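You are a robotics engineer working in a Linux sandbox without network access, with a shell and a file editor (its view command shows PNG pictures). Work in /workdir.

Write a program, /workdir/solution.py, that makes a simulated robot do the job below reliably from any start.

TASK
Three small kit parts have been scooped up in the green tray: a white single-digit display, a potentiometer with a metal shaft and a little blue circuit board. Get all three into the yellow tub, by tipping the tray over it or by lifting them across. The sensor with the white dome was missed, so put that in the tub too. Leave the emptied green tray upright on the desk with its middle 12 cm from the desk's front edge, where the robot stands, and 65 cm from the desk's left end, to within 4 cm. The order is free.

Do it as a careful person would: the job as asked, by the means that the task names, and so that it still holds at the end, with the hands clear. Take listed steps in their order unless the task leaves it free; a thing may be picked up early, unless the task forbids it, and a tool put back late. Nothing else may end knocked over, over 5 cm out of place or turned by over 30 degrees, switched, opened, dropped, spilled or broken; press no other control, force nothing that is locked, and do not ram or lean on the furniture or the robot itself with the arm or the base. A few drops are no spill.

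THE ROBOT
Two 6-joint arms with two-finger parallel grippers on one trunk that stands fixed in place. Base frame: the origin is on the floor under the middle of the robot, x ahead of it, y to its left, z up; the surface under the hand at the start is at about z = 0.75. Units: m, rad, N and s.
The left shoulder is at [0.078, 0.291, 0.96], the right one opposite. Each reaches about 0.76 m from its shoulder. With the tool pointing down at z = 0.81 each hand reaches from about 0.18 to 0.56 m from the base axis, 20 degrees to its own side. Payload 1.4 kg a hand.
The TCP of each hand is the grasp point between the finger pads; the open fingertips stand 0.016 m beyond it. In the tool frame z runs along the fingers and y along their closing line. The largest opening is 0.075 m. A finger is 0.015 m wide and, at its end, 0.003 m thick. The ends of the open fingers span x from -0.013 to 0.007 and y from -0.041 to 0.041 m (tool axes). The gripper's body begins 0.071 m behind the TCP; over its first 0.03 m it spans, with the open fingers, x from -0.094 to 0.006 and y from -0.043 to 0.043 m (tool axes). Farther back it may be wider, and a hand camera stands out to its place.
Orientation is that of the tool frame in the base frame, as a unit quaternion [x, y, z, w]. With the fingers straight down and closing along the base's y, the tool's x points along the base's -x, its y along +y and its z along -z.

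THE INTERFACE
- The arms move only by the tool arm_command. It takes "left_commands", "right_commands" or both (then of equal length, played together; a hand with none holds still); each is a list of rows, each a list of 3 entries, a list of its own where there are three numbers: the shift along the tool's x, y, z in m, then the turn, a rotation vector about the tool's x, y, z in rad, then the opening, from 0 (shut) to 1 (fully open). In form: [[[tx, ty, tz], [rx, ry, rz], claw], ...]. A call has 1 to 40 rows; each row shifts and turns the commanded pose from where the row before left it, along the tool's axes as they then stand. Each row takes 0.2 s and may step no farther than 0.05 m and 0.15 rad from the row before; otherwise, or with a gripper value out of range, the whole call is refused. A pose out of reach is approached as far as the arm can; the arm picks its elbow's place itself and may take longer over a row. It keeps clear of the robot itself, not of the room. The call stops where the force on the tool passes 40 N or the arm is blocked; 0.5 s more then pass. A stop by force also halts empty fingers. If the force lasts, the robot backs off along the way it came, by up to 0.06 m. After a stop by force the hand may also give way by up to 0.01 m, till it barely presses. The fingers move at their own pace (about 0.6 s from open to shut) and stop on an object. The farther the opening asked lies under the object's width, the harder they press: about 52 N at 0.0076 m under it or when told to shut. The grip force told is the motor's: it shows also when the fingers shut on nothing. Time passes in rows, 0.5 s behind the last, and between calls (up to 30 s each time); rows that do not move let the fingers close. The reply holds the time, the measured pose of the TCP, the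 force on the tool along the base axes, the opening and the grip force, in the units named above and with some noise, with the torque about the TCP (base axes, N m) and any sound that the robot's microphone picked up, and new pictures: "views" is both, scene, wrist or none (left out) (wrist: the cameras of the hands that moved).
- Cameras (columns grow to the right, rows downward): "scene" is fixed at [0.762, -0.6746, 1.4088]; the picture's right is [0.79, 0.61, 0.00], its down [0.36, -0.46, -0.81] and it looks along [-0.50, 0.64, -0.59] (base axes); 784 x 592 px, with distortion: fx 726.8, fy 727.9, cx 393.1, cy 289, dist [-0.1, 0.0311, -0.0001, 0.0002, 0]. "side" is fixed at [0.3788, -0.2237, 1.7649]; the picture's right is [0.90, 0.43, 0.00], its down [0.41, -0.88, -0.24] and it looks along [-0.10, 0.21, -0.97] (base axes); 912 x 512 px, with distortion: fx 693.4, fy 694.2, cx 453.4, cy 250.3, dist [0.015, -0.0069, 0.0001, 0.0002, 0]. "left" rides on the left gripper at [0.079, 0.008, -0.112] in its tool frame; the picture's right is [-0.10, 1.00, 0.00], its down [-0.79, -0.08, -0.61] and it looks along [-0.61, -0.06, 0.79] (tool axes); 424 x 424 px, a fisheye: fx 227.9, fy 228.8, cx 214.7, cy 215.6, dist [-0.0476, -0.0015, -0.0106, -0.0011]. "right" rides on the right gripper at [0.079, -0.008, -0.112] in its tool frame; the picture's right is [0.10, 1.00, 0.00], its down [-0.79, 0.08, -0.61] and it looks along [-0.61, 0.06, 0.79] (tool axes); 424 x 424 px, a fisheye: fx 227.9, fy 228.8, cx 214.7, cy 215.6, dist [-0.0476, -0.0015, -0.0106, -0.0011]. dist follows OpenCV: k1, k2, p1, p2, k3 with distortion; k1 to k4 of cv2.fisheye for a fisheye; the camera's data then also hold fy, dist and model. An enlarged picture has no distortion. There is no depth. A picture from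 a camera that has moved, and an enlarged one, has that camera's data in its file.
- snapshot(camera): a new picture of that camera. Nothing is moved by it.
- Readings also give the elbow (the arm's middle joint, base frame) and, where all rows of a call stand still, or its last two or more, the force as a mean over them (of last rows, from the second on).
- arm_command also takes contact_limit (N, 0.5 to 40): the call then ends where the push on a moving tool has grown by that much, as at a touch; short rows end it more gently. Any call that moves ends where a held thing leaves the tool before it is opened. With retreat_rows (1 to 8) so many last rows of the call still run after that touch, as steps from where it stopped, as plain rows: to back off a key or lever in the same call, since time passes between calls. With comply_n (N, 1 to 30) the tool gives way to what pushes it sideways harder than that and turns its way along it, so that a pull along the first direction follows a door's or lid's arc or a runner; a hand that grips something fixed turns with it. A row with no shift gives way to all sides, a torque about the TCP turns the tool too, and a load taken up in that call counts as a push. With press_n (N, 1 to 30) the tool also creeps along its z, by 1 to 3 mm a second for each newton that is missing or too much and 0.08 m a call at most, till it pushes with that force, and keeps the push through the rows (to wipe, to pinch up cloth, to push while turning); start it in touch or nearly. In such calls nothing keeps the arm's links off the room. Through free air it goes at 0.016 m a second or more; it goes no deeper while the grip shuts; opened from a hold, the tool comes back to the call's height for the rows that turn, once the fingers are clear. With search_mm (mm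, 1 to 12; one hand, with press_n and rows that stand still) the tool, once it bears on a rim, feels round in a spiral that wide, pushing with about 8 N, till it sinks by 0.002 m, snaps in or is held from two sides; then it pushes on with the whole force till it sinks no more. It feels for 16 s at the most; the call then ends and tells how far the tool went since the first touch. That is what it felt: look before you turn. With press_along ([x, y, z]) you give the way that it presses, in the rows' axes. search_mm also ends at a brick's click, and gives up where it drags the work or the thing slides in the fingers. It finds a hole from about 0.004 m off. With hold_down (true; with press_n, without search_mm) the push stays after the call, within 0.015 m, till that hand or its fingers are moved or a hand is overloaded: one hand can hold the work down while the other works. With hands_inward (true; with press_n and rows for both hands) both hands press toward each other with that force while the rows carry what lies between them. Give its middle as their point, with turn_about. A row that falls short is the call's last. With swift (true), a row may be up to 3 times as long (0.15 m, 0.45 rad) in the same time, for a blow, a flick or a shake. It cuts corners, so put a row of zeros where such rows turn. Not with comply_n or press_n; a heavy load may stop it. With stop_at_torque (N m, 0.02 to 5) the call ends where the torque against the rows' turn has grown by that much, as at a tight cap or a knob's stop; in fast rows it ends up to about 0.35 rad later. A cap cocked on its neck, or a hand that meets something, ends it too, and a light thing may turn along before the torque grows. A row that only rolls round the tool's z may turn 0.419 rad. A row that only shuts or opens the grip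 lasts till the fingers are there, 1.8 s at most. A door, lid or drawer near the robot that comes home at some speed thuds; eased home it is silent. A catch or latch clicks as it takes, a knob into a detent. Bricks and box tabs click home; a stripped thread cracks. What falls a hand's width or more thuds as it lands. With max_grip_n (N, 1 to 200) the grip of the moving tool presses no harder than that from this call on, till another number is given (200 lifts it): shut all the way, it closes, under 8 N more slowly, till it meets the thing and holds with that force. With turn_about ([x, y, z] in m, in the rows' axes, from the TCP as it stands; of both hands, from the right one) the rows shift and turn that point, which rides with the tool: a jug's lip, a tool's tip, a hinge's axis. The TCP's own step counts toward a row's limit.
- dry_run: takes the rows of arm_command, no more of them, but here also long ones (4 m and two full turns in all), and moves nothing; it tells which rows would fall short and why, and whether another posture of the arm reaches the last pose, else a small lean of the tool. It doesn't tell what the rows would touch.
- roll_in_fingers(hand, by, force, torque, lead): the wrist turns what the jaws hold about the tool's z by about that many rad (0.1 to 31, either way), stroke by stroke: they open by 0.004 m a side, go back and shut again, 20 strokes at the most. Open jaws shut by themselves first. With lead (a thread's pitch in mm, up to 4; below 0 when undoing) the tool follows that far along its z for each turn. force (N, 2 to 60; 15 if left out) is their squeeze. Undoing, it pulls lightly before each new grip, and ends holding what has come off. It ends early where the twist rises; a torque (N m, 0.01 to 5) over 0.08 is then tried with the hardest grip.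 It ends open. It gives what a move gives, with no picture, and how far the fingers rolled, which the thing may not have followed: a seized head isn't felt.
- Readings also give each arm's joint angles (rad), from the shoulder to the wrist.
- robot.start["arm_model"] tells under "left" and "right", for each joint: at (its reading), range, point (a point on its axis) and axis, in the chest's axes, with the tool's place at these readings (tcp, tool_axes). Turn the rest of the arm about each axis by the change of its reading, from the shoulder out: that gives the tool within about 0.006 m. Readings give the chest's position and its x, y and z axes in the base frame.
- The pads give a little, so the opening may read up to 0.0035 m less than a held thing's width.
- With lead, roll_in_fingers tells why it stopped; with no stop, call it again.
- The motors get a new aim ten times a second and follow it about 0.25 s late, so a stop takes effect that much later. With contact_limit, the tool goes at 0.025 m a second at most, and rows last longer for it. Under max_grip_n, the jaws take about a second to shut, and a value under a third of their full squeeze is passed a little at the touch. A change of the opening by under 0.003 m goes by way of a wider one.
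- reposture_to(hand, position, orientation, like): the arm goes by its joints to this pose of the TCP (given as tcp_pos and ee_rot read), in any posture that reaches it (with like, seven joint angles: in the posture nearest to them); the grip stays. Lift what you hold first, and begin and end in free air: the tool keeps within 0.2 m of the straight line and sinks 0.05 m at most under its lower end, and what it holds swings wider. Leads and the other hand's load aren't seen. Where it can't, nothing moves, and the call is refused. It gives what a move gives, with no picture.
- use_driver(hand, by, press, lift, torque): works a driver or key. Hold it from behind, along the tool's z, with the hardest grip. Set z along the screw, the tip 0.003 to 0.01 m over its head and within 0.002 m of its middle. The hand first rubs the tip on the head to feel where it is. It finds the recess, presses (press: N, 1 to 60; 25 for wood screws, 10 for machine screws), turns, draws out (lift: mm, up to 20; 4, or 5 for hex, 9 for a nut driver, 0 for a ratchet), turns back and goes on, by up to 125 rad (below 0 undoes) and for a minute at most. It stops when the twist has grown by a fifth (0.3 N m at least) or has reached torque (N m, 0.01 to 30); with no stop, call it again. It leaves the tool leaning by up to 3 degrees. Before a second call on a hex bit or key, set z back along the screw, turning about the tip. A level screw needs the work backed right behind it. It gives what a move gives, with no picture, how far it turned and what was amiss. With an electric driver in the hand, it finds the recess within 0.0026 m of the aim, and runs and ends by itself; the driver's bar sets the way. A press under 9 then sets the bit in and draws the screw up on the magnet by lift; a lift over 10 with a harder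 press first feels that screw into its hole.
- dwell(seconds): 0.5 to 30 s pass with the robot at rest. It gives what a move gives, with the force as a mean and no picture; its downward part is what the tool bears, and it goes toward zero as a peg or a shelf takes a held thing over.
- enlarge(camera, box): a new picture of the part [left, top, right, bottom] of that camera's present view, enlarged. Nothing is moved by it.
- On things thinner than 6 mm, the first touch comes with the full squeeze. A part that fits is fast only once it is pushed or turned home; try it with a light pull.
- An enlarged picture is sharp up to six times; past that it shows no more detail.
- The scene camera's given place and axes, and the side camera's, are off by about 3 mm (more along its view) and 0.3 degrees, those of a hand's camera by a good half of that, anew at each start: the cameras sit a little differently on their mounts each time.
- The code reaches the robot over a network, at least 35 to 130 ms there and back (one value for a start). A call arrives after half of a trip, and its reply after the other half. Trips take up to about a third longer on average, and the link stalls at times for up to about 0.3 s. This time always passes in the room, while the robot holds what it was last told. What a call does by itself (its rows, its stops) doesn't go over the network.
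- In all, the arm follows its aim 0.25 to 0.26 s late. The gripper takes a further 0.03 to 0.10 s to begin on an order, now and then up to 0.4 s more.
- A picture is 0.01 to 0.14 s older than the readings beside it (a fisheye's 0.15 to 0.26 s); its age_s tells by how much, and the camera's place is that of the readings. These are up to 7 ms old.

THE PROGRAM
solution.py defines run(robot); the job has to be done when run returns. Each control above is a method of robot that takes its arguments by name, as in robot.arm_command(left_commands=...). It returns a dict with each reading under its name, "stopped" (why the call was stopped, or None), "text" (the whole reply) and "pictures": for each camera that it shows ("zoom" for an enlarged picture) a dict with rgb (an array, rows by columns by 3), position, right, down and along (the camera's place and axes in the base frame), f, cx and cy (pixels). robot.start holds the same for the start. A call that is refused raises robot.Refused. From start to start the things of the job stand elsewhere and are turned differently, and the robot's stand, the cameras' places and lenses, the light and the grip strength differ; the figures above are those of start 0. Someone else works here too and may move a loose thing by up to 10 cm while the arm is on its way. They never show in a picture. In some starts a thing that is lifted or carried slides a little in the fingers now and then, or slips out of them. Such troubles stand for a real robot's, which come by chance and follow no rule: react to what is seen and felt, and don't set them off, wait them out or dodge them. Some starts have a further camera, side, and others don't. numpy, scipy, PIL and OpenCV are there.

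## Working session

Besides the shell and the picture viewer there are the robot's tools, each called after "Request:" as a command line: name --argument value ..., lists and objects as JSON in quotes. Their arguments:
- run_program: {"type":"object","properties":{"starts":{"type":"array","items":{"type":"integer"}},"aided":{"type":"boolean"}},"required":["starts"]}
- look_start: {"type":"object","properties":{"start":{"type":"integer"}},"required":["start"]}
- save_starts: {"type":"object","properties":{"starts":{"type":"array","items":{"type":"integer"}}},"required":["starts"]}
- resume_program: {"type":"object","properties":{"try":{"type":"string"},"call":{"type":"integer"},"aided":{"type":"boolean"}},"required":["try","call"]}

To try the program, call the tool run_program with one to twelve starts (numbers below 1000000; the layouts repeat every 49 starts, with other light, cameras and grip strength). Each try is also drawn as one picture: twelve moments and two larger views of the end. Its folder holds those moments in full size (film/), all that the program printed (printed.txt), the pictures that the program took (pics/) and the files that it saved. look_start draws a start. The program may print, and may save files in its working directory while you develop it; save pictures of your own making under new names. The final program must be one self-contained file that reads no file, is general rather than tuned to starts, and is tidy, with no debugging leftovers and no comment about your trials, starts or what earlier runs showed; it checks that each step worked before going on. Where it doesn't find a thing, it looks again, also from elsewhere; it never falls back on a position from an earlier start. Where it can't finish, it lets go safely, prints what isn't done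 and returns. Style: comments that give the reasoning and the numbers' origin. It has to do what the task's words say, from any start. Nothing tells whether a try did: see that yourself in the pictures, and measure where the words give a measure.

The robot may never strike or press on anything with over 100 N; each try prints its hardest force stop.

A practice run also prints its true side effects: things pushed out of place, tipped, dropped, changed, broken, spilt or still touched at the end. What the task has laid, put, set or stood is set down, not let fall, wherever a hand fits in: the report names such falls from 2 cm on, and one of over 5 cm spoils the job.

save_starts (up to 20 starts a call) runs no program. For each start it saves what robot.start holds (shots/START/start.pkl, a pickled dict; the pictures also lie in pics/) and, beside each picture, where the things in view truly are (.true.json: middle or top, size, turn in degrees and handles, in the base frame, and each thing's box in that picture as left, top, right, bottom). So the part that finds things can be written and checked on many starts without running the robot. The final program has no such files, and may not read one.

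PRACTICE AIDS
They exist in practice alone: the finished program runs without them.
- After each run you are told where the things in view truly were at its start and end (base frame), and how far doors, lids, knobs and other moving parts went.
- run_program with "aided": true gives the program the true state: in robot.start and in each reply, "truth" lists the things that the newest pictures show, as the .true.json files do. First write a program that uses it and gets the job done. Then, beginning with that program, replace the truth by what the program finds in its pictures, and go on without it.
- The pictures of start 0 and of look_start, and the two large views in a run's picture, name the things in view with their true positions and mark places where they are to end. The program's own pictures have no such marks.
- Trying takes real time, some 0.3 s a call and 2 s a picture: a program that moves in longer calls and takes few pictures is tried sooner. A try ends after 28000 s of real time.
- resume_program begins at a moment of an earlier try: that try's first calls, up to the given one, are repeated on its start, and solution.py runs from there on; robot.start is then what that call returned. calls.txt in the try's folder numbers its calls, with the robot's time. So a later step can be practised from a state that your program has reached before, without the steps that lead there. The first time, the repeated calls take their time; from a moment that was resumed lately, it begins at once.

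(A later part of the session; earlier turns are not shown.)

```bash
cd /workdir; cp /tmp/final_072.py solution.py; tail -20 runs/072*/printed.txt; ls runs/072*/; cat runs/072*/*.log runs/072*/log* 2>/dev/null | tail -40 | cut -c1-220; echo; for r in runs/071_*; do echo $r $(grep -c . $r/calls.txt) $(ls $r/pics | grep -c '_left.png'); done
```

```text
goal err [ 2.9 -3.3] t 66
calls.pkl
calls.txt
film
film.png
log.pkl
notes.txt
pics
printed.txt
solution.py
�F�6�f�5R)����~RC�Ň�@��7�x�u�]������+W�\����1;7w���K�/?�կ]�ti~~ދǤWʌR*1;;�1��ڴ]�t�Y�Z'}�1�����8�XX����]��om�u2��D�FvMIis{������y�O=���4fg疗w�~w��;���K�?����E7aD����@����LQF*%��5������L�JI$�� )L��MQ
���)��YC�RFd�JS4B���,�HH��i!��4�@d�W��Dɛ�0eFDq(�J@S�IҌ"�xM_����BZddȔ2�`S�jDf�3/�@hdf(�
K)"j�5��m#k�W��hPF���2��m:)I�yBY3���xcf0� 	�L@FPJA �BJ�J���
��S4�)@(	�H�4'��2����I�I*��E_I��4ID���tM��ɡ��x�������Gۣ�x�Z�>�d��fM/e0�F��SO=���_][��ƛ@+^@��:�'w�y�o��o|�_����Ο�0��-�Z�Ftm{�����?���Ņ����`�ݻ�i2�<��/<��gJ�����޵;uMF�ܱ�w�u����?��s�}�w=������_=y�ۮ�Z
��̼8��ƛ�H37�H)k�"�G�P���!�v��h<;�����Ç�r˭����k/�����f�����'���s���	bJhn�ss/_)M�35����6������o?�����ﾷ�����_z���6���\���֖�N&����{����x���=:3,.��Ѯ];���7���uд��`�fL!3$%D���0sH�AP���@2�"����d�$
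T*S�mJ�@"-�Pf����P���� 	�f�1j��^)ݬ4�� 2������T���ABi�"��Z���B��ѽHI��BD2s]iJ�� AJ#k�R��T$ Y#!3�IPf
tg��H�MCX��H��fFE��(��̝$R�)� �
3���}��	�$��+5Ҍ�R*�TN�!Ю!��ר�h�J�N���"R�$@2Ҝ��L��x���4�5R� ���}�K2�f4*��+�oz��8���J!�D�)�]� ͊{��Td��@53�*řH��I���Df}5�8��;�?v��x4Rfd@"5&ʘ�&F�K)m��Ϯo��9}�ԙ3���-Sdd�Z?����/}yk}cj}cݛ C�Y�r�m�<xh
���vye����;ssw��WO������n������Ӥl��m��kϝ;��/>����eӔ��L�A�0��B�����-Ǐ���W����;��˗.=��7�t�Ս��ͭ�|�;�z���kW._*��v�ٱ�cmu��:�0�xI��x<��{+�6eannnv���˛�[�ˤ�ͭ����#�񿱶����R��ܳ�����r�-�������s���'/�;{�n~�[�z����A��
H�%����D@�J	��R��4�L$�^2����A}_9e� ���@ $P	��~�79hNd��I����(Ք�J��4��DF�2B�@��ȄI��� �n��TH2k�ƨA ��^�LB���)�W��t�tMLI�4'���)
 hDF��Z�F�$`R"�4F�wWJ$4��R]?��R�3%��DDf�I���}��������+��K�]�L�j�mZ����v���~2���L�J:�#H*U3��"%	��ٹ��h<�u��}�G�@#��P��lKKwBJ	d�LAȈ�=�7� )������MSZoZw���T$�YJ1�@����T���!ss7��"�dn����R)�
@�"b*3�d�*��4�{#�����	eF&�	��j�	%i�nnN�IcdU$nTFf*En�Dq0cf��PJ�������ǎ���P���fO!j��}�Սm�4M;���?���~���m��A���2�Z766��6I���ku�Ç_������pv0����Xܻ�-" x�Օǿ�����rnn~ii�4tM�~��}���?����#�����?��
i ���H̈�LF��'?�c���Kc��d�j�G���x�JJf��S���w��7��I-.,����A���L�f`D�Z��G>z���p833gKS]7���t���F�QD�LIW�^}�[�z�ĉ���,��5kTEfjmm�����ٽ��>x���'�̷��6��J�x��ɵ�'g]۶��$"2B���R�u�ϟ���RDݵ�t��Q$kԾ����~���
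����R2Z*eʯ�Zíd��%�[Sk�J�SI�����u�����;�B9%@I ��L/����H3L%J��̈L���fn�d&�@J�k�@f@4+���$��r����f�H�)� R4Hi�2+�Ap*"	������A))�=7Sd*IZq�HP3��� 8��{ws���ͷ��淼��}����]캆$n��"�@#j_
��R"	�Ȕ ��Td�̔r'����L�̼��K��`�Ϋ<��ַ�?����[S�&�նlIv�%�l��T�@��܄+��IU�T����*��cE��	�2&�-4xBjE�$kh�'u����{k���~5�$EA*ft�!�"��⍻SHe�H��RL����27"	�2����ʠ��i��軮Fu3� �HқR��@���Ff�R�3�"@ ���4�
ID�Dfʌ�4���H��$��C&�h)e��nB���LJKS�=���#�h�&	�I��B�)+���:t����{���X7�R�k��&ө�����_�ދO<���˗ -.-�����Ƶ�W3EXQk�v{��}��w�GöiGù���������F���i���u��w�۷gkss{{{2�N&;]�}綾^{���v�}��P)�vv���s��>����|�/�����j
��/�^�H3�A�}��w�ݳ���ֳg�mmm��J-,,<|h4Ԯw�Td�4���K�����mnn���ARfF/���w�m�T�lm}�ܛg"����m��v�֦������h8nllځȾ�gϜ�t�x4�Rj7�ڇ��ڶ=|��p4
�N{� f�`pA��@��B)�������d߾�߼�k#��^޽�{a~�xӔb��ù������{�����nM�!�W~�W>��G�Z]�p�-eط��+��:u���O~�g����tڃ��olnN�w����vvH�����hn0h��q)����]`j���W�����x��g�|��.�u���+��d�G?���ڿ<v��p<��]_~�/�ŗ���n>t�
$S�d�(	#DZF��HA�I���ʔR�J@�$i��$,�$(/��̔��c&J)����n9t����0@@�)�	43(J(#���mJ)���n((�
��hB_�H hfd�#�0I5���C"�)�n��.#A'�ܮol����.�
�"�R4΀0�`H@d
��H*ӌ�"i� 3RJ��2k���T� ����i�AZfB07
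,�w����C�����~���͵˫�N���[q��>j�S@f*B?Д��%�h�63$�ȈD�f���x<�Lk`kZ����)�4s�Xkon���1��D&HA���bd*3����L_A�b�tw	  a���U�4�4t*`f� �fE��)@�`����$`)�;�v0'݈��!���LP�"2�]I̐H�2# �2���̨$���HB4w@��>(���H&��R�4
�����{Vvw�tscC)--.�߿��ӧ�7��Z������.�ٝss����x�ܹ?�ܟ�5F�Q*�׮�?w�F�7�AS�ʾi~n~���������s��׾��uaa��[o���j����O������A����]�]�t������mkĤ�e�={�,.-��R܍f�2��3$$�dF�igg�����{�M�ݶ��Dsw��:x`q~~<{)��s�o��
nN��LɊC	I��IȬ	ъ7e�2��,��)7�$dʥ�����t&���Le��I�(�fU*2ݼi�4�@8($�4��j��Uez)�.)3A�RH�L��VIŌf�QyC�	��So�u�ji 
@R��NJ� A��L�~�@+&@J%�d�A� @$�餠�HMRB��T�Y#j��{`������W���x�]��t#�2T��{_kF��H'ݬ�(��9�2k*���4��MS�]�6�b��å���)��3+f�׎�PH7B� 3�����zCZ��@q���X#��HE�s���"��U	Atk���Ƽ�]�fQ3�����x+�ܔIs�����
�R�tʄ�)�@wHY	�w����;��0��FU)m�M���D&q��$�R)H��@Ffd_�T���L�D7
e���4x)�I)I�@� PJ�P)��>&Q���DT��h�JE�z1#H	�P��i�\$�j�|׃���Ȑ`��Ќt�/�(�He��D�0�dfdf$w��,� ##�`F3c��Z��)|׽����������M�B�kOʌ ��}�#����g�򕯬ml8�̚D��)M'�����w޵��@`<����h����w����W�������]�K
7P4�LF
 !E���z;�����75m��A��YY^Y^�͵M3�3澱����g��_=��)3v]�g�ޟ��_��'Vv�z�՗���Сb��o|�o�x�o�����Ї�q�=���@*5777����f@��ŊG�Ȭ]U���r2�v5���ڦ�6n�릓�B�M�3gϜ:u�ٓϾ���V/}���S��S������8�;���{����W�=��x8x��N��}G�Y\Z2����V�ί��
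�$�L��ARd�"2"H�Z�r73/�&�2jʌ��v0��I�Dހ�Z��͠�A�.0#!	�k�Lҝjs�*	J����Z{7wo��)7B
IDFH�[fw
4D���8�5h�L�DB�I3D�F�8i^hN&a��k%a�$�I�H)CJҍ�2"3KiJ��}���$D���`B�T w)!�h�Ҵ%��YkM�P���0we"5� B4K1j%@cD(E��Bs��w=���6#	�����)�2��C��R$���F�e��f��@R��d ̤�1Xfd$f��;����XZ\�v}�zJNF�5�����T
QJ�����G���ŷ2S��M�8xϱc�̬m�]���,�����K�_���d����~��վ�����o��.���;A6����s���wwv&J�ݳw�ʢY!(@J$�&Rf�W��u�\_dd�ƣ����ť���o�o��h��tg'�Y;z��K�QC�?���>�����g>�����`0,�v�����׮^q+)�hƥ�ŭ������o���]�z�־x)�ͭM���y�{�
�4@S�@����]��n.$��4}�}�0����_}��^Zj�-"" AN�k�ь�(FD�h��2(J�Fr�M�]�G4��RJS����֖�lO���}K�iZ+��.	P�R0��eJ�R
ͤhJ��̪D�""^<kh`���4
 �@'�H4��3aV�`�4���2%�T##���5^�t�"*����[��x)4*B#�))2�T��ۦ���23�6���Y�F�u�w/f2RD�$(#���[!	�N�R2#�Ĕ0CeV7��A$�YIDAT��.��������LI�nf�%�� 	�)+J)��<���K1gԌ�#B$��6C @�j���}Ba������?k~<�

IHDRP;����IDATx��! ���
��������������������������������������������������������������������������������������������������������������

runs/071_start7008 225 7
runs/071_start7012 217 7
runs/071_start7016 213 7
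runs/071_start7020 225 7
runs/071_start7024 207 7
runs/071_start7028 207 7
runs/071_start7032 247 7
runs/071_start7036 238 7
runs/071_start7040 353 33
runs/071_start7044 217 7
runs/071_start7048 230 7
runs/071_start7052 220 7
```

```bash
cd /workdir; cmp solution.py /tmp/final_072.py && echo same; ls runs | grep -c "start80[0-9][0-9]"
```

```text
same
0
```

Request:
run_program --starts '[8039,8043,8047,8051,8055,8059,8063,8067,8071,8075,8079,8083]'

```text
start 8039: the program ran to its end; ended at 421 s after 235 calls; force stops 0; side effects: none; picture: runs/073_start8039/film.png
truly, at the start (base frame, m): motion sensor middle [0.669, -0.107, 0.764], turned -34.0 degrees; spent cell tub top [0.306, -0.112, 0.752], turned -50.0 degrees; motor driver board middle [0.487, 0.1, 0.76], turned -90.0 degrees; single-digit display middle [0.425, 0.097, 0.759], turned -90.0 degrees; potentiometer middle [0.456, 0.105, 0.762], turned -90.0 degrees; parts tray middle [0.442, 0.11, 0.763], turned 0.0 degrees; desk middle [0.7, -0.2, 0.375], turned -90.0 degrees; potentiometer shaft middle [0.468, 0.1, 0.762], turned to 0.0 degrees (shut 0.0, open 300.0); spent cell tub middle [0.306, -0.112, 0.775], turned -50.0 degrees; remote three key middle [0.561, -0.352, 0.759], slid to -0.0 (shut 0.0, open 0.0); remote six key middle [0.559, -0.342, 0.759], slid to -0.0 (shut 0.0, open 0.0); remote nine key middle [0.556, -0.332, 0.759], slid to -0.0 (shut 0.0, open 0.0); remote hash key middle [0.554, -0.323, 0.759], slid to -0.0 (shut 0.0, open 0.0); remote five key middle [0.569, -0.34, 0.759], slid to -0.0 (shut 0.0, open 0.0); remote eight key middle [0.567, -0.33, 0.759], slid to -0.0 (shut 0.0, open 0.0); sleeved remote control middle [0.569, -0.344, 0.756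], turned -168.0 degrees
truly, at the end (base frame, m): motion sensor middle [0.294, -0.127, 0.766], turned -50.0 degrees; spent cell tub top [0.306, -0.112, 0.752], turned -50.0 degrees; motor driver board middle [0.314, -0.112, 0.758], turned -137.0 degrees; single-digit display middle [0.291, -0.097, 0.758], turned -140.0 degrees; potentiometer middle [0.328, -0.104, 0.765], turned -95.0 degrees; parts tray middle [0.334, 0.105, 0.762], turned 0.0 degrees; desk middle [0.7, -0.2, 0.375], turned -90.0 degrees; remote three key middle [0.561, -0.352, 0.759], slid to -0.0 (shut 0.0, open 0.0); pliers middle [0.542, 0.66, 0.758], turned -98.0 degrees; remote six key middle [0.559, -0.342, 0.759], slid to -0.0 (shut 0.0, open 0.0); remote nine key middle [0.556, -0.332, 0.759], slid to -0.0 (shut 0.0, open 0.0); remote hash key middle [0.554, -0.323, 0.759], slid to -0.0 (shut 0.0, open 0.0); spent cell tub middle [0.306, -0.112, 0.775], turned -50.0 degrees; remote five key middle [0.569, -0.34, 0.759], slid to -0.0 (shut 0.0, open 0.0); sleeved remote control middle [0.569, -0.344, 0.756], turned -168.0 degrees; potentiometer shaft middle [0.327, -0.116, 0.767], turned to 0.5 degrees (shut 0.0, open 300.0)
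truly, parts that move: potentiometer shaft turns from 0 (shut) to 300 (open) degrees: 0 at the start, 0 to 0.5 on the way, 0.5 at the end; remote three key slides from 0 (shut) to 0 (open) mm: -0 at the start, -0 to -0 on the way, -0 at the end; remote six key slides from 0 (shut) to 0 (open) mm: -0 at the start, -0 to -0 on the way, -0 at the end; remote nine key slides from 0 (shut) to 0 (open) mm: -0 at the start, -0 to -0 on the way, -0 at the end; remote hash key slides from 0 (shut) to 0 (open) mm: -0 at the start, -0 to -0 on the way, -0 at the end; remote five key slides from 0 (shut) to 0 (open) mm: -0 at the start, -0 to -0 on the way, -0 at the end; remote eight key slides from 0 (shut) to 0 (open) mm: -0 at the start, -0 to -0 on the way, -0 at the end; remote zero key slides from 0 (shut) to 0 (open) mm: -0 at the start, -0 to -0 on the way, -0 at the end
Trouble in take_sensor: the fingers met something on their way in
Done.

start 8043: the program ran to its end; ended at 369 s after 214 calls; force stops 0; side effects: none; picture: runs/073_start8043/film.png
truly, at the start (base frame, m): motion sensor middle [0.719, -0.107, 0.764], turned -34.0 degrees; spent cell tub top [0.389, -0.068, 0.752], turned 174.0 degrees; motor driver board middle [0.537, 0.1, 0.76], turned -90.0 degrees; single-digit display middle [0.475, 0.097, 0.759], turned -90.0 degrees; potentiometer middle [0.506, 0.105, 0.762], turned -90.0 degrees; parts tray middle [0.492, 0.11, 0.763], turned 0.0 degrees; desk middle [0.75, -0.2, 0.375], turned -90.0 degrees; spent cell tub middle [0.389, -0.068, 0.775], turned 174.0 degrees; potentiometer shaft middle [0.518, 0.1, 0.762], turned to 0.0 degrees (shut 0.0, open 300.0); sealed character display pack middle [0.579, -0.215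, 0.761], turned 0.0 degrees; sealed controller board pack middle [0.636, -0.11, 0.76], turned 0.0 degrees; left kit box clip middle [0.657, 0.261, 0.766], turned to 80.0 degrees (shut 0.0, open 80.0); sealed diode pack middle [0.653, -0.199, 0.758], turned 0.0 degrees; ultrasonic sensor middle [0.646, -0.159, 0.759], turned -105.0 degrees; jumper wire middle [0.634, -0.029, 0.755], turned 0.0 degrees; jumper wire middle [0.638, -0.026, 0.755], turned 0.0 degrees
truly, at the end (base frame, m): motion sensor middle [0.388, -0.082, 0.769], turned -20.0 degrees; spent cell tub top [0.389, -0.068, 0.752], turned 174.0 degrees; motor driver board middle [0.402, -0.05, 0.758], turned -71.0 degrees; single-digit display middle [0.38, -0.073, 0.758], turned -138.0 degrees; potentiometer middle [0.41, -0.08, 0.76], turned -104.0 degrees; parts tray middle [0.383, 0.1, 0.762], turned -1.0 degrees; desk middle [0.75, -0.2, 0.375], turned -90.0 degrees
truly, parts that move: potentiometer shaft turns from 0 (shut) to 300 (open) degrees: 0 at the start, 0 to 0 on the way, 0 at the end; left kit box clip turns from 0 (shut) to 80 (open) degrees: 80 at the start, 80 to 80 on the way, 80 at the end; remote hash key slides from 0 (shut) to 0 (open) mm: -0 at the start, -0 to -0 on the way, -0 at the end; remote right key slides from 0 (shut) to 0 (open) mm: -0 at the start, -0 to -0 on the way, -0 at the end; kit box lid turns from 0 (shut) to 186 (open) degrees: 186 at the start, 186 to 186 on the way, 186 at the end; remote six key slides from 0 (shut) to 0 (open) mm: -0 at the start, -0 to -0 on the way, -0 at the end; contact spring slides from 0 (shut) to 8 (open) mm: -0 at the start, -0 to -0 on the way, -0 at the end
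Done.

start 8047: the program ran to its end; ended at 406 s after 241 calls; force stops 0; side effects: none; picture: runs/073_start8047/film.png
truly, at the start (base frame, m): motion sensor middle [0.719, -0.007, 0.764], turned -34.0 degrees; spent cell tub top [0.439, 0.088, 0.752], turned -102.0 degrees; motor driver board middle [0.537, 0.2, 0.76], turned -90.0 degrees; single-digit display middle [0.475, 0.197, 0.759], turned -90.0 degrees; potentiometer middle [0.506, 0.205, 0.762], turned -90.0 degrees; parts tray middle [0.493, 0.21, 0.763], turned 0.0 degrees; desk middle [0.75, -0.1, 0.375], turned -90.0 degrees; spent cell tub middle [0.439, 0.088, 0.775], turned -102.0 degrees; potentiometer shaft middle [0.518, 0.2, 0.762], turned to 0.0 degrees (shut 0.0, open 300.0); fan rig switch middle [0.599, -0.57, 0.779], slid to 0.0 (shut 0.0, open 0.008); sleeved remote control middle [0.62, -0.244, 0.756], turned -168.0 degrees; fresh alkaline cell middle [0.657, -0.39, 0.761], turned -90.0 degrees; remote four key middle [0.63, -0.238, 0.759], slid to -0.0 (shut 0.0, open 0.0); fresh alkaline cell middle [0.674, -0.39, 0.761], turned -90.0 degrees; fan rig shaft middle [0.638, -0.624, 0.821], turned to 0.0 degrees (shut 0.0, open 360.0); speed knob middle [0.595, -0.656, 0.782], turned to 0.0 degrees (shut 0.0, open 270.0)
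truly, at the end (base frame, m): motion sensor middle [0.441, 0.106, 0.768], turned -7.0 degrees; spent cell tub top [0.44, 0.089, 0.752], turned -102.0 degrees; motor driver board middle [0.439, 0.07, 0.758], turned 156.0 degrees; single-digit display middle [0.419, 0.107, 0.759], turned 51.0 degrees; potentiometer middle [0.462, 0.106, 0.762], turned -84.0 degrees; parts tray middle [0.377, 0.18, 0.762], turned 0.0 degrees; desk middle [0.75, -0.1, 0.375], turned -90.0 degrees; fan rig switch middle [0.599, -0.57, 0.779], slid to 0.0 (shut 0.0, open 0.008); speed knob middle [0.595, -0.656, 0.782], turned to 0.0 degrees (shut 0.0, open 270.0)
truly, parts that move: potentiometer shaft turns from 0 (shut) to 300 (open) degrees: 0 at the start, 0 to 0 on the way, 0 at the end; fan rig switch slides from 0 (shut) to 8 (open) mm: 0 at the start, 0 to 0 on the way, 0 at the end; remote four key slides from 0 (shut) to 0 (open) mm: -0 at the start, -0 to -0 on the way, -0 at the end; fan rig shaft turns from 0 (shut) to 360 (open) degrees: 0 at the start, 0 to 0 on the way, 0 at the end; speed knob turns from 0 (shut) to 270 (open) degrees: 0 at the start, 0 to 0 on the way, 0 at the end; kit box lid turns from 0 (shut) to 186 (open) degrees: 186 at the start, 186 to 186 on the way, 186 at the end; left kit box clip turns from 0 (shut) to 80 (open) degrees: 80 at the start, 80 to 80 on the way, 80 at the end; contact spring slides from 0 (shut) to 8 (open) mm: -0 at the start, -0 to -0 on the way, -0 at the end
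Done.

start 8051: the program ran to its end; ended at 347 s after 200 calls; force stops 0; side effects: none; picture: runs/073_start8051/film.png
truly, at the start (base frame, m): motion sensor middle [0.669, -0.057, 0.764], turned -34.0 degrees; spent cell tub top [0.371, -0.076, 0.752], turned 18.0 degrees; motor driver board middle [0.487, 0.15, 0.76], turned -90.0 degrees; single-digit display middle [0.425, 0.147, 0.759], turned -90.0 degrees; potentiometer middle [0.456, 0.155, 0.762], turned -90.0 degrees; parts tray middle [0.442, 0.16, 0.763], turned 0.0 degrees; desk middle [0.7, -0.15, 0.375], turned -90.0 degrees; potentiometer shaft middle [0.468, 0.15, 0.762], turned to 0.0 degrees (shut 0.0, open 300.0); remote right key middle [0.565, -0.32, 0.759], slid to -0.0 (shut 0.0, open 0.0); remote three key middle [0.561, -0.302, 0.759], slid to -0.0 (shut 0.0, open 0.0); remote six key middle [0.559, -0.292, 0.759], slid to -0.0 (shut 0.0, open 0.0); remote nine key middle [0.556, -0.282, 0.759], slid to -0.0 (shut 0.0, open 0.0); remote hash key middle [0.554, -0.273, 0.759], slid to -0.0 (shut 0.0, open 0.0); remote up key middle [0.578, -0.328, 0.759], slid to -0.0 (shut 0.0, open 0.0); remote ok key middle [0.576, -0.318, 0.759], slid to -0.0 (shut 0.0, open 0.0); remote down key middle [0.574, -0.309, 0.759], slid to -0.0 (shut 0.0, open 0.0)
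truly, at the end (base frame, m): motion sensor middle [0.382, -0.076, 0.769], turned -68.0 degrees; spent cell tub top [0.37, -0.077, 0.752], turned 17.0 degrees; motor driver board middle [0.352, -0.084, 0.758], turned -75.0 degrees; single-digit display middle [0.378, -0.09, 0.758], turned -167.0 degrees; potentiometer middle [0.368, -0.061, 0.76], turned -165.0 degrees; parts tray middle [0.334, 0.142, 0.762], turned -2.0 degrees; desk middle [0.7, -0.15, 0.375], turned -90.0 degrees; speed knob middle [0.545, -0.706, 0.782], turned to 0.0 degrees (shut 0.0, open 270.0); remote right key middle [0.565, -0.32, 0.759], slid to -0.0 (shut 0.0, open 0.0); remote three key middle [0.561, -0.302, 0.759], slid to -0.0 (shut 0.0, open 0.0); fresh alkaline cell middle [0.607, -0.44, 0.761], turned -90.0 degrees; remote six key middle [0.559, -0.292, 0.759], slid to -0.0 (shut 0.0, open 0.0); fan rig middle [0.57, -0.66, 0.783], turned -90.0 degrees; remote up key middle [0.578, -0.328, 0.759], slid to -0.0 (shut 0.0, open 0.0); remote nine key middle [0.556, -0.282, 0.759], slid to -0.0 (shut 0.0, open 0.0); remote ok key middle [0.576, -0.318, 0.759], slid to -0.0 (shut 0.0, open 0.0)
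truly, parts that move: potentiometer shaft turns from 0 (shut) to 300 (open) degrees: 0 at the start, 0 to 0 on the way, 0 at the end; remote right key slides from 0 (shut) to 0 (open) mm: -0 at the start, -0 to -0 on the way, -0 at the end; remote three key slides from 0 (shut) to 0 (open) mm: -0 at the start, -0 to -0 on the way, -0 at the end; remote six key slides from 0 (shut) to 0 (open) mm: -0 at the start, -0 to -0 on the way, -0 at the end; remote nine key slides from 0 (shut) to 0 (open) mm: -0 at the start, -0 to -0 on the way, -0 at the end; remote hash key slides from 0 (shut) to 0 (open) mm: -0 at the start, -0 to -0 on the way, -0 at the end; remote up key slides from 0 (shut) to 0 (open) mm: -0 at the start, -0 to -0 on the way, -0 at the end; remote ok key slides from 0 (shut) to 0 (open) mm: -0 at the start, -0 to -0 on the way, -0 at the end
Done.

start 8055: the program ran to its end; ended at 381 s after 211 calls; force stops 0; side effects: none; picture: runs/073_start8055/film.png
truly, at the start (base frame, m): motion sensor middle [0.669, -0.057, 0.764], turned -34.0 degrees; spent cell tub top [0.378, 0.05, 0.752], turned 7.0 degrees; motor driver board middle [0.487, 0.15, 0.76], turned -90.0 degrees; single-digit display middle [0.425, 0.147, 0.759], turned -90.0 degrees; potentiometer middle [0.456, 0.155, 0.762], turned -90.0 degrees; parts tray middle [0.442, 0.16, 0.763], turned 0.0 degrees; desk middle [0.7, -0.15, 0.375], turned -90.0 degrees; spent cell tub middle [0.378, 0.05, 0.775], turned 7.0 degrees; remote hash key middle [0.554, -0.272, 0.759], slid to -0.0 (shut 0.0, open 0.0); sleeved remote control middle [0.57, -0.294, 0.756], turned -168.0 degrees; remote zero key middle [0.565, -0.27, 0.759], slid to -0.0 (shut 0.0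, open 0.0); fresh alkaline cell middle [0.608, -0.44, 0.761], turned -90.0 degrees; remote star key middle [0.576, -0.268, 0.759], slid to -0.0 (shut 0.0, open 0.0); fresh alkaline cell middle [0.624, -0.44, 0.761], turned -90.0 degrees; kit box lid middle [0.642, 0.214, 0.772], turned to 186.0 degrees (shut 0.0, open 186.0); sealed character display pack middle [0.529, -0.164, 0.761], turned 0.0 degrees
truly, at the end (base frame, m): motion sensor middle [0.387, 0.034, 0.767], turned -9.0 degrees; spent cell tub top [0.377, 0.05, 0.752], turned 7.0 degrees; motor driver board middle [0.398, 0.046, 0.758], turned -86.0 degrees; single-digit display middle [0.376, 0.067, 0.758], turned -174.0 degrees; potentiometer middle [0.366, 0.052, 0.76], turned -90.0 degrees; parts tray middle [0.336, 0.137, 0.762], turned -1.0 degrees; desk middle [0.7, -0.15, 0.375], turned -90.0 degrees; fan rig switch middle [0.549, -0.62, 0.779], slid to 0.0 (shut 0.0, open 0.008); speed knob middle [0.545, -0.706, 0.782], turned to 0.0 degrees (shut 0.0, open 270.0); fan rig shaft middle [0.588, -0.674, 0.821], turned to 0.0 degrees (shut 0.0, open 360.0); fan rig middle [0.57, -0.66, 0.783], turned -90.0 degrees; fresh alkaline cell middle [0.608, -0.44, 0.761], turned -90.0 degrees; pliers middle [0.542, 0.71, 0.758], turned -98.0 degrees
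truly, parts that move: remote hash key slides from 0 (shut) to 0 (open) mm: -0 at the start, -0 to -0 on the way, -0 at the end; remote zero key slides from 0 (shut) to 0 (open) mm: -0 at the start, -0 to -0 on the way, -0 at the end; remote star key slides from 0 (shut) to 0 (open) mm: -0 at the start, -0 to -0 on the way, -0 at the end; kit box lid turns from 0 (shut) to 186 (open) degrees: 186 at the start, 186 to 186 on the way, 186 at the end; speed knob turns from 0 (shut) to 270 (open) degrees: 0 at the start, 0 to 0 on the way, 0 at the end; fan rig shaft turns from 0 (shut) to 360 (open) degrees: 0 at the start, 0 to 0 on the way, 0 at the end; fan rig switch slides from 0 (shut) to 8 (open) mm: 0 at the start, 0 to 0 on the way, 0 at the end; potentiometer shaft turns from 0 (shut) to 300 (open) degrees: 0 at the start, 0 to 0 on the way, 0 at the end
Done.

start 8059: the program ran to its end; ended at 402 s after 231 calls; force stops 0; side effects: none; picture: runs/073_start8059/film.png
truly, at the start (base frame, m): motion sensor middle [0.719, -0.007, 0.764], turned -34.0 degrees; spent cell tub top [0.344, 0.012, 0.752], turned -16.0 degrees; motor driver board middle [0.537, 0.2, 0.76], turned -90.0 degrees; single-digit display middle [0.475, 0.197, 0.759], turned -90.0 degrees; potentiometer middle [0.506, 0.205, 0.762], turned -90.0 degrees; parts tray middle [0.493, 0.21, 0.763], turned 0.0 degrees; desk middle [0.75, -0.1, 0.375], turned -90.0 degrees; potentiometer shaft middle [0.518, 0.2, 0.762], turned to 0.0 degrees (shut 0.0, open 300.0); spent cell tub middle [0.344, 0.012, 0.775], turned -16.0 degrees; fan rig switch middle [0.599, -0.57, 0.779], slid to 0.0 (shut 0.0, open 0.008); remote nine key middle [0.606, -0.232, 0.759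], slid to -0.0 (shut 0.0, open 0.0); remote hash key middle [0.604, -0.223, 0.759], slid to -0.0 (shut 0.0, open 0.0); fresh alkaline cell middle [0.657, -0.39, 0.761], turned -90.0 degrees; sleeved remote control middle [0.62, -0.244, 0.756], turned -168.0 degrees; remote eight key middle [0.617, -0.23, 0.759], slid to -0.0 (shut 0.0, open 0.0); remote zero key middle [0.615, -0.221, 0.759], slid to -0.0 (shut 0.0, open 0.0)
truly, at the end (base frame, m): motion sensor middle [0.351, 0.024, 0.77], turned -21.0 degrees; spent cell tub top [0.345, 0.012, 0.752], turned -16.0 degrees; motor driver board middle [0.344, 0.002, 0.758], turned 156.0 degrees; single-digit display middle [0.324, 0.017, 0.758], turned -106.0 degrees; potentiometer middle [0.375, 0.027, 0.762], turned -100.0 degrees; parts tray middle [0.377, 0.19, 0.762], turned 1.0 degrees; desk middle [0.75, -0.1, 0.375], turned -90.0 degrees; fan rig switch middle [0.599, -0.57, 0.779], slid to 0.0 (shut 0.0, open 0.008); speed knob middle [0.595, -0.656, 0.782], turned to 0.0 degrees (shut 0.0, open 270.0)
truly, parts that move: potentiometer shaft turns from 0 (shut) to 300 (open) degrees: 0 at the start, 0 to 0 on the way, 0 at the end; fan rig switch slides from 0 (shut) to 8 (open) mm: 0 at the start, 0 to 0 on the way, 0 at the end; remote nine key slides from 0 (shut) to 0 (open) mm: -0 at the start, -0 to -0 on the way, -0 at the end; remote hash key slides from 0 (shut) to 0 (open) mm: -0 at the start, -0 to -0 on the way, -0 at the end; remote eight key slides from 0 (shut) to 0 (open) mm: -0 at the start, -0 to -0 on the way, -0 at the end; remote zero key slides from 0 (shut) to 0 (open) mm: -0 at the start, -0 to -0 on the way, -0 at the end; remote seven key slides from 0 (shut) to 0 (open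) mm: -0 at the start, -0 to -0 on the way, -0 at the end; remote star key slides from 0 (shut) to 0 (open) mm: -0 at the start, -0 to -0 on the way, -0 at the end
Done.

start 8063: the program ran to its end; ended at 370 s after 212 calls; force stops 0; side effects: none; picture: runs/073_start8063/film.png
truly, at the start (base frame, m): motion sensor middle [0.619, -0.107, 0.764], turned -34.0 degrees; spent cell tub top [0.322, -0.052, 0.752], turned 4.0 degrees; motor driver board middle [0.437, 0.1, 0.76], turned -90.0 degrees; single-digit display middle [0.375, 0.097, 0.759], turned -90.0 degrees; potentiometer middle [0.406, 0.105, 0.762], turned -90.0 degrees; parts tray middle [0.392, 0.11, 0.763], turned 0.0 degrees; desk middle [0.65, -0.2, 0.375], turned -90.0 degrees; potentiometer shaft middle [0.418, 0.1, 0.762], turned to 0.0 degrees (shut 0.0, open 300.0); remote nine key middle [0.506, -0.332, 0.759], slid to -0.0 (shut 0.0, open 0.0); remote hash key middle [0.504, -0.323, 0.759], slid to -0.0 (shut 0.0, open 0.0); sleeved remote control middle [0.519, -0.344, 0.756], turned -168.0 degrees; remote eight key middle [0.517, -0.33, 0.759], slid to -0.0 (shut 0.0, open 0.0); kit box lid middle [0.592, 0.164, 0.772], turned to 186.0 degrees (shut 0.0, open 186.0); remote zero key middle [0.515, -0.321, 0.759], slid to -0.0 (shut 0.0, open 0.0); spent cell tub middle [0.322, -0.052, 0.775], turned 4.0 degrees; remote seven key middle [0.528, -0.328, 0.759], slid to -0.0 (shut 0.0, open 0.0)
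truly, at the end (base frame, m): motion sensor middle [0.336, -0.053, 0.771], turned -89.0 degrees; spent cell tub top [0.322, -0.052, 0.752], turned 4.0 degrees; motor driver board middle [0.302, -0.056, 0.766], turned -86.0 degrees; single-digit display middle [0.325, -0.034, 0.758], turned 172.0 degrees; potentiometer middle [0.325, -0.054, 0.76], turned -166.0 degrees; parts tray middle [0.292, 0.095, 0.762], turned -1.0 degrees; desk middle [0.65, -0.2, 0.375], turned -90.0 degrees; remote nine key middle [0.506, -0.332, 0.759], slid to -0.0 (shut 0.0, open 0.0); remote hash key middle [0.504, -0.323, 0.759], slid to -0.0 (shut 0.0, open 0.0); pliers middle [0.492, 0.66, 0.758], turned -98.0 degrees; sleeved remote control middle [0.519, -0.344, 0.756], turned -168.0 degrees; fresh alkaline cell middle [0.557, -0.49, 0.761], turned -90.0 degrees; remote eight key middle [0.517, -0.33, 0.759], slid to -0.0 (shut 0.0, open 0.0); remote zero key middle [0.515, -0.321, 0.759], slid to -0.0 (shut 0.0, open 0.0); remote seven key middle [0.528, -0.328, 0.759], slid to -0.0 (shut 0.0, open 0.0); remote star key middle [0.526, -0.318, 0.759], slid to -0.0 (shut 0.0, open 0.0)
truly, parts that move: potentiometer shaft turns from 0 (shut) to 300 (open) degrees: 0 at the start, 0 to 0 on the way, 0 at the end; remote nine key slides from 0 (shut) to 0 (open) mm: -0 at the start, -0 to -0 on the way, -0 at the end; remote hash key slides from 0 (shut) to 0 (open) mm: -0 at the start, -0 to -0 on the way, -0 at the end; remote eight key slides from 0 (shut) to 0 (open) mm: -0 at the start, -0 to -0 on the way, -0 at the end; kit box lid turns from 0 (shut) to 186 (open) degrees: 186 at the start, 186 to 186 on the way, 186 at the end; remote zero key slides from 0 (shut) to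 0 (open) mm: -0 at the start, -0 to -0 on the way, -0 at the end; remote seven key slides from 0 (shut) to 0 (open) mm: -0 at the start, -0 to -0 on the way, -0 at the end; remote star key slides from 0 (shut) to 0 (open) mm: -0 at the start, -0 to -0 on the way, -0 at the end
Done.

start 8067: the program ran to its end; ended at 374 s after 219 calls; force stops 0; side effects: none; picture: runs/073_start8067/film.png
truly, at the start (base frame, m): motion sensor middle [0.645, -0.231, 0.764], turned -79.0 degrees; spent cell tub top [0.418, 0.093, 0.752], turned -149.0 degrees; motor driver board middle [0.662, 0.045, 0.76], turned -135.0 degrees; single-digit display middle [0.617, 0.086, 0.759], turned -135.0 degrees; potentiometer middle [0.644, 0.07, 0.762], turned -135.0 degrees; parts tray middle [0.638, 0.083, 0.763], turned -45.0 degrees; desk middle [0.601, -0.318, 0.375], turned -135.0 degrees; fresh alkaline cell middle [0.331, -0.458, 0.761], turned -135.0 degrees; fresh alkaline cell middle [0.343, -0.47, 0.761], turned -135.0 degrees; fresh alkaline cell middle [0.355, -0.482, 0.761], turned -135.0 degrees; fresh alkaline cell middle [0.367, -0.494, 0.761], turned -135.0 degrees; tray of fresh cells middle [0.361, -0.488, 0.76], turned -135.0 degrees; fan rig switch middle [0.162, -0.544, 0.779], slid to 0.0 (shut 0.0, open 0.008); fresh alkaline cell middle [0.379, -0.506, 0.761], turned -135.0 degrees; fan rig shaft middle [0.151, -0.61, 0.821], turned to 0.0 degrees (shut 0.0, open 360.0); spent cell tub middle [0.418, 0.093, 0.775], turned -149.0 degrees
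truly, at the end (base frame, m): motion sensor middle [0.436, 0.107, 0.768], turned -50.0 degrees; spent cell tub top [0.418, 0.093, 0.752], turned -149.0 degrees; motor driver board middle [0.422, 0.086, 0.758], turned -145.0 degrees; single-digit display middle [0.404, 0.107, 0.758], turned -160.0 degrees; potentiometer middle [0.408, 0.078, 0.764], turned 38.0 degrees; parts tray middle [0.554, 0.158, 0.762], turned -45.0 degrees; desk middle [0.601, -0.318, 0.375], turned -135.0 degrees; fan rig shaft middle [0.151, -0.61, 0.821], turned to 0.0 degrees (shut 0.0, open 360.0); fan rig switch middle [0.162, -0.544, 0.779], slid to 0.0 (shut 0.0, open 0.008); fan rig middle [0.148, -0.587, 0.783], turned -135.0 degrees; fresh alkaline cell middle [0.331, -0.458, 0.761], turned -135.0 degrees; fresh alkaline cell middle [0.343, -0.47, 0.761], turned -135.0 degrees; fresh alkaline cell middle [0.355, -0.482, 0.761], turned -135.0 degrees; speed knob middle [0.098, -0.602, 0.782], turned to 0.0 degrees (shut 0.0, open 270.0); fresh alkaline cell middle [0.367, -0.494, 0.761], turned -135.0 degrees; tray of fresh cells middle [0.361, -0.488, 0.76], turned -135.0 degrees
truly, parts that move: fan rig switch slides from 0 (shut) to 8 (open) mm: 0 at the start, 0 to 0 on the way, 0 at the end; fan rig shaft turns from 0 (shut) to 360 (open) degrees: 0 at the start, 0 to 0 on the way, 0 at the end; speed knob turns from 0 (shut) to 270 (open) degrees: 0 at the start, 0 to 0 on the way, 0 at the end; kit box lid turns from 0 (shut) to 186 (open) degrees: 186 at the start, 186 to 186 on the way, 186 at the end; potentiometer shaft turns from 0 (shut) to 300 (open) degrees: 0 at the start, 0 to 0 on the way, 0 at the end; trainer switch slides from 0 (shut) to 8 (open) mm: 0 at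 the start, 0 to 0 on the way, 0 at the end; contact spring slides from 0 (shut) to 8 (open) mm: -0 at the start, -0 to -0 on the way, -0 at the end
Done.

start 8071: the program ran to its end; ended at 369 s after 203 calls; force stops 0; side effects: none; picture: runs/073_start8071/film.png
truly, at the start (base frame, m): motion sensor middle [0.619, -0.057, 0.764], turned -34.0 degrees; spent cell tub top [0.362, -0.083, 0.752], turned -128.0 degrees; motor driver board middle [0.437, 0.15, 0.76], turned -90.0 degrees; single-digit display middle [0.375, 0.147, 0.759], turned -90.0 degrees; potentiometer middle [0.406, 0.155, 0.762], turned -90.0 degrees; parts tray middle [0.392, 0.16, 0.763], turned 0.0 degrees; desk middle [0.65, -0.15, 0.375], turned -90.0 degrees; remote right key middle [0.515, -0.32, 0.759], slid to -0.0 (shut 0.0, open 0.0); remote three key middle [0.511, -0.302, 0.759], slid to -0.0 (shut 0.0, open 0.0); remote six key middle [0.509, -0.292, 0.759], slid to -0.0 (shut 0.0, open 0.0); remote nine key middle [0.506, -0.282, 0.759], slid to -0.0 (shut 0.0, open 0.0); remote up key middle [0.528, -0.328, 0.759], slid to -0.0 (shut 0.0, open 0.0); remote ok key middle [0.526, -0.318, 0.759], slid to -0.0 (shut 0.0, open 0.0); kit box lid middle [0.592, 0.214, 0.772], turned to 186.0 degrees (shut 0.0, open 186.0); remote down key middle [0.524, -0.309, 0.759], slid to -0.0 (shut 0.0, open 0.0); remote hash key middle [0.504, -0.273, 0.759], slid to -0.0 (shut 0.0, open 0.0)
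truly, at the end (base frame, m): motion sensor middle [0.375, -0.064, 0.771], turned -52.0 degrees; spent cell tub top [0.362, -0.085, 0.752], turned -128.0 degrees; motor driver board middle [0.346, -0.096, 0.758], turned 150.0 degrees; single-digit display middle [0.38, -0.094, 0.758], turned -113.0 degrees; potentiometer middle [0.367, -0.072, 0.762], turned -105.0 degrees; parts tray middle [0.278, 0.156, 0.762], turned 0.0 degrees; desk middle [0.65, -0.15, 0.375], turned -90.0 degrees; remote right key middle [0.515, -0.32, 0.759], slid to -0.0 (shut 0.0, open 0.0); fresh alkaline cell middle [0.557, -0.44, 0.761], turned -90.0 degrees; speed knob middle [0.495, -0.706, 0.782], turned to 0.0 degrees (shut 0.0, open 270.0); remote three key middle [0.511, -0.302, 0.759], slid to -0.0 (shut 0.0, open 0.0); remote up key middle [0.528, -0.328, 0.759], slid to -0.0 (shut 0.0, open 0.0); remote six key middle [0.509, -0.292, 0.759], slid to -0.0 (shut 0.0, open 0.0); fan rig middle [0.52, -0.66, 0.783], turned -90.0 degrees; remote ok key middle [0.526, -0.318, 0.759], slid to -0.0 (shut 0.0, open 0.0); remote nine key middle [0.506, -0.282, 0.759], slid to -0.0 (shut 0.0, open 0.0)
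truly, parts that move: remote right key slides from 0 (shut) to 0 (open) mm: -0 at the start, -0 to -0 on the way, -0 at the end; remote three key slides from 0 (shut) to 0 (open) mm: -0 at the start, -0 to -0 on the way, -0 at the end; remote six key slides from 0 (shut) to 0 (open) mm: -0 at the start, -0 to -0 on the way, -0 at the end; remote nine key slides from 0 (shut) to 0 (open) mm: -0 at the start, -0 to -0 on the way, -0 at the end; remote up key slides from 0 (shut) to 0 (open) mm: -0 at the start, -0 to -0 on the way, -0 at the end; remote ok key slides from 0 (shut) to 0 (open) mm: -0 at the start, -0 to -0 on the way, -0 at the end; kit box lid turns from 0 (shut) to 186 (open) degrees: 186 at the start, 186 to 186 on the way, 186 at the end; remote down key slides from 0 (shut) to 0 (open) mm: -0 at the start, -0 to -0 on the way, -0 at the end
Done.

start 8075: the program ran to its end; ended at 447 s after 228 calls; force stops 0; side effects: none; picture: runs/073_start8075/film.png
truly, at the start (base frame, m): motion sensor middle [0.433, -0.514, 0.764], turned -79.0 degrees; spent cell tub top [0.203, -0.17, 0.752], turned 172.0 degrees; motor driver board middle [0.45, -0.238, 0.76], turned -135.0 degrees; single-digit display middle [0.404, -0.197, 0.759], turned -135.0 degrees; potentiometer middle [0.432, -0.213, 0.762], turned -135.0 degrees; parts tray middle [0.426, -0.2, 0.763], turned -45.0 degrees; desk middle [0.389, -0.601, 0.375], turned -135.0 degrees; spent cell tub middle [0.203, -0.17, 0.775], turned 172.0 degrees; sealed character display pack middle [0.258, -0.49, 0.761], turned -45.0 degrees; sealed controller board pack middle [0.372, -0.456, 0.76], turned -45.0 degrees; jumper wire middle [0.427, -0.398, 0.755],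 turned -45.0 degrees; jumper wire middle [0.433, -0.399, 0.755], turned -45.0 degrees; ultrasonic sensor middle [0.345, -0.498, 0.759], turned -150.0 degrees; sealed diode pack middle [0.321, -0.532, 0.758], turned -45.0 degrees; rainbow ribbon cable middle [0.459, -0.413, 0.766], turned -45.0 degrees; clear kit box middle [0.476, -0.404, 0.77], turned -52.0 degrees
truly, at the end (base frame, m): motion sensor middle [0.226, -0.177, 0.765], turned -123.0 degrees; spent cell tub top [0.203, -0.17, 0.752], turned 172.0 degrees; motor driver board middle [0.201, -0.163, 0.758], turned 94.0 degrees; single-digit display middle [0.199, -0.189, 0.758], turned -95.0 degrees; potentiometer middle [0.202, -0.166, 0.769], turned -162.0 degrees; parts tray middle [0.335, -0.138, 0.762], turned -44.0 degrees; desk middle [0.389, -0.601, 0.375], turned -135.0 degrees; sealed character display pack middle [0.258, -0.49, 0.761], turned -45.0 degrees; sealed diode pack middle [0.321, -0.532, 0.758], turned -45.0 degrees; zip bag with a servo middle [0.286, -0.595, 0.76], turned -45.0 degrees; ultrasonic sensor middle [0.345, -0.498, 0.759], turned -150.0 degrees; sleeved remote control middle [0.195, -0.611, 0.756], turned 147.0 degrees; propeller middle [0.34, -0.563, 0.757], turned -45.0 degrees; sealed controller board pack middle [0.372, -0.456, 0.76], turned -45.0 degrees; zip bag with a motor middle [0.245, -0.651, 0.76], turned -45.0 degrees; black battery lead middle [0.394, -0.578, 0.755]
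truly, parts that move: kit box lid turns from 0 (shut) to 186 (open) degrees: 186 at the start, 186 to 186 on the way, 186 at the end; potentiometer shaft turns from 0 (shut) to 300 (open) degrees: 0 at the start, 0 to 0.2 on the way, 0.2 at the end; remote star key slides from 0 (shut) to 0 (open) mm: -0 at the start, -0 to -0 on the way, -0 at the end; remote seven key slides from 0 (shut) to 0 (open) mm: -0 at the start, -0 to -0 on the way, -0 at the end; remote four key slides from 0 (shut) to 0 (open) mm: -0 at the start, -0 to -0 on the way, -0 at the end; remote one key slides from 0 (shut) to 0 (open) mm: -0 at the start, -0 to -0 on the way, -0 at the end; right kit box clip turns from 0 (shut) to 80 (open) degrees: 80 at the start, 80 to 80 on the way, 80 at the end; left kit box clip turns from 0 (shut) to 80 (open) degrees: 80 at the start, 80 to 80 on the way, 80 at the end
Done.

start 8079: the program ran to its end; ended at 361 s after 212 calls; force stops 0; side effects: none; picture: runs/073_start8079/film.png
truly, at the start (base frame, m): motion sensor middle [0.619, -0.107, 0.764], turned -34.0 degrees; spent cell tub top [0.275, -0.06, 0.752], turned -151.0 degrees; motor driver board middle [0.437, 0.1, 0.76], turned -90.0 degrees; single-digit display middle [0.375, 0.097, 0.759], turned -90.0 degrees; potentiometer middle [0.406, 0.105, 0.762], turned -90.0 degrees; parts tray middle [0.392, 0.11, 0.763], turned 0.0 degrees; desk middle [0.65, -0.2, 0.375], turned -90.0 degrees; potentiometer shaft middle [0.418, 0.1, 0.762], turned to 0.0 degrees (shut 0.0, open 300.0); spent cell tub middle [0.275, -0.06, 0.775], turned -151.0 degrees; remote nine key middle [0.506, -0.332, 0.759], slid to -0.0 (shut 0.0, open 0.0); remote hash key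 middle [0.504, -0.323, 0.759], slid to -0.0 (shut 0.0, open 0.0); sleeved remote control middle [0.519, -0.344, 0.756], turned -168.0 degrees; remote eight key middle [0.517, -0.33, 0.759], slid to -0.0 (shut 0.0, open 0.0); remote zero key middle [0.515, -0.321, 0.759], slid to -0.0 (shut 0.0, open 0.0); remote seven key middle [0.528, -0.328, 0.759], slid to -0.0 (shut 0.0, open 0.0); remote star key middle [0.526, -0.318, 0.759], slid to -0.0 (shut 0.0, open 0.0)
truly, at the end (base frame, m): motion sensor middle [0.293, -0.048, 0.764], turned -22.0 degrees; spent cell tub top [0.276, -0.061, 0.752], turned -151.0 degrees; motor driver board middle [0.289, -0.077, 0.771], turned -151.0 degrees; single-digit display middle [0.266, -0.043, 0.758], turned 171.0 degrees; potentiometer middle [0.283, -0.07, 0.76], turned -149.0 degrees; parts tray middle [0.289, 0.109, 0.762], turned -1.0 degrees; desk middle [0.65, -0.2, 0.375], turned -90.0 degrees; remote nine key middle [0.506, -0.332, 0.759], slid to -0.0 (shut 0.0, open 0.0); remote hash key middle [0.504, -0.323, 0.759], slid to -0.0 (shut 0.0, open 0.0); pliers middle [0.492, 0.66, 0.758], turned -98.0 degrees; sleeved remote control middle [0.519, -0.344, 0.756], turned -168.0 degrees; remote eight key middle [0.517, -0.33, 0.759], slid to -0.0 (shut 0.0, open 0.0); fresh alkaline cell middle [0.557, -0.49, 0.761], turned -90.0 degrees; remote zero key middle [0.515, -0.321, 0.759], slid to -0.0 (shut 0.0, open 0.0); remote seven key middle [0.528, -0.328, 0.759], slid to -0.0 (shut 0.0, open 0.0); remote star key middle [0.526, -0.318, 0.759], slid to -0.0 (shut 0.0, open 0.0)
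truly, parts that move: potentiometer shaft turns from 0 (shut) to 300 (open) degrees: 0 at the start, 0 to 0 on the way, -0 at the end; remote nine key slides from 0 (shut) to 0 (open) mm: -0 at the start, -0 to -0 on the way, -0 at the end; remote hash key slides from 0 (shut) to 0 (open) mm: -0 at the start, -0 to -0 on the way, -0 at the end; remote eight key slides from 0 (shut) to 0 (open) mm: -0 at the start, -0 to -0 on the way, -0 at the end; remote zero key slides from 0 (shut) to 0 (open) mm: -0 at the start, -0 to -0 on the way, -0 at the end; remote seven key slides from 0 (shut) to 0 (open) mm: -0 at the start, -0 to -0 on the way, -0 at the end; remote star key slides from 0 (shut) to 0 (open) mm: -0 at the start, -0 to -0 on the way, -0 at the end; kit box lid turns from 0 (shut) to 186 (open) degrees: 186 at the start, 186 to 186 on the way, 186 at the end
Done.

start 8083: the program ran to its end; ended at 400 s after 224 calls; force stops 0; side effects: none; picture: runs/073_start8083/film.png
truly, at the start (base frame, m): motion sensor middle [0.719, -0.057, 0.764], turned -34.0 degrees; spent cell tub top [0.384, -0.038, 0.752], turned 51.0 degrees; motor driver board middle [0.537, 0.15, 0.76], turned -90.0 degrees; single-digit display middle [0.475, 0.147, 0.759], turned -90.0 degrees; potentiometer middle [0.506, 0.155, 0.762], turned -90.0 degrees; parts tray middle [0.492, 0.16, 0.763], turned 0.0 degrees; desk middle [0.75, -0.15, 0.375], turned -90.0 degrees; spent cell tub middle [0.384, -0.038, 0.775], turned 51.0 degrees; remote right key middle [0.615, -0.32, 0.759], slid to -0.0 (shut 0.0, open 0.0); remote three key middle [0.611, -0.302, 0.759], slid to -0.0 (shut 0.0, open 0.0); remote six key middle [0.609, -0.292, 0.759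], slid to -0.0 (shut 0.0, open 0.0); remote nine key middle [0.606, -0.282, 0.759], slid to -0.0 (shut 0.0, open 0.0); left kit box clip middle [0.657, 0.311, 0.766], turned to 80.0 degrees (shut 0.0, open 80.0); remote hash key middle [0.604, -0.273, 0.759], slid to -0.0 (shut 0.0, open 0.0); remote up key middle [0.628, -0.328, 0.759], slid to -0.0 (shut 0.0, open 0.0); remote ok key middle [0.626, -0.318, 0.759], slid to -0.0 (shut 0.0, open 0.0)
truly, at the end (base frame, m): motion sensor middle [0.399, -0.028, 0.766], turned -44.0 degrees; spent cell tub top [0.384, -0.038, 0.752], turned 51.0 degrees; motor driver board middle [0.395, -0.046, 0.758], turned -112.0 degrees; single-digit display middle [0.367, -0.019, 0.758], turned -127.0 degrees; potentiometer middle [0.362, -0.034, 0.76], turned -52.0 degrees; parts tray middle [0.373, 0.152, 0.762], turned 1.0 degrees; desk middle [0.75, -0.15, 0.375], turned -90.0 degrees; fan rig switch middle [0.599, -0.62, 0.779], slid to 0.0 (shut 0.0, open 0.008)
truly, parts that move: remote right key slides from 0 (shut) to 0 (open) mm: -0 at the start, -0 to -0 on the way, -0 at the end; remote three key slides from 0 (shut) to 0 (open) mm: -0 at the start, -0 to -0 on the way, -0 at the end; remote six key slides from 0 (shut) to 0 (open) mm: -0 at the start, -0 to -0 on the way, -0 at the end; remote nine key slides from 0 (shut) to 0 (open) mm: -0 at the start, -0 to -0 on the way, -0 at the end; left kit box clip turns from 0 (shut) to 80 (open) degrees: 80 at the start, 80 to 80 on the way, 80 at the end; remote hash key slides from 0 (shut) to 0 (open) mm: -0 at the start, -0 to -0 on the way, -0 at the end; remote up key slides from 0 (shut) to 0 (open) mm: -0 at the start, -0 to -0 on the way, -0 at the end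; remote ok key slides from 0 (shut) to 0 (open) mm: -0 at the start, -0 to -0 on the way, -0 at the end
Done.
```

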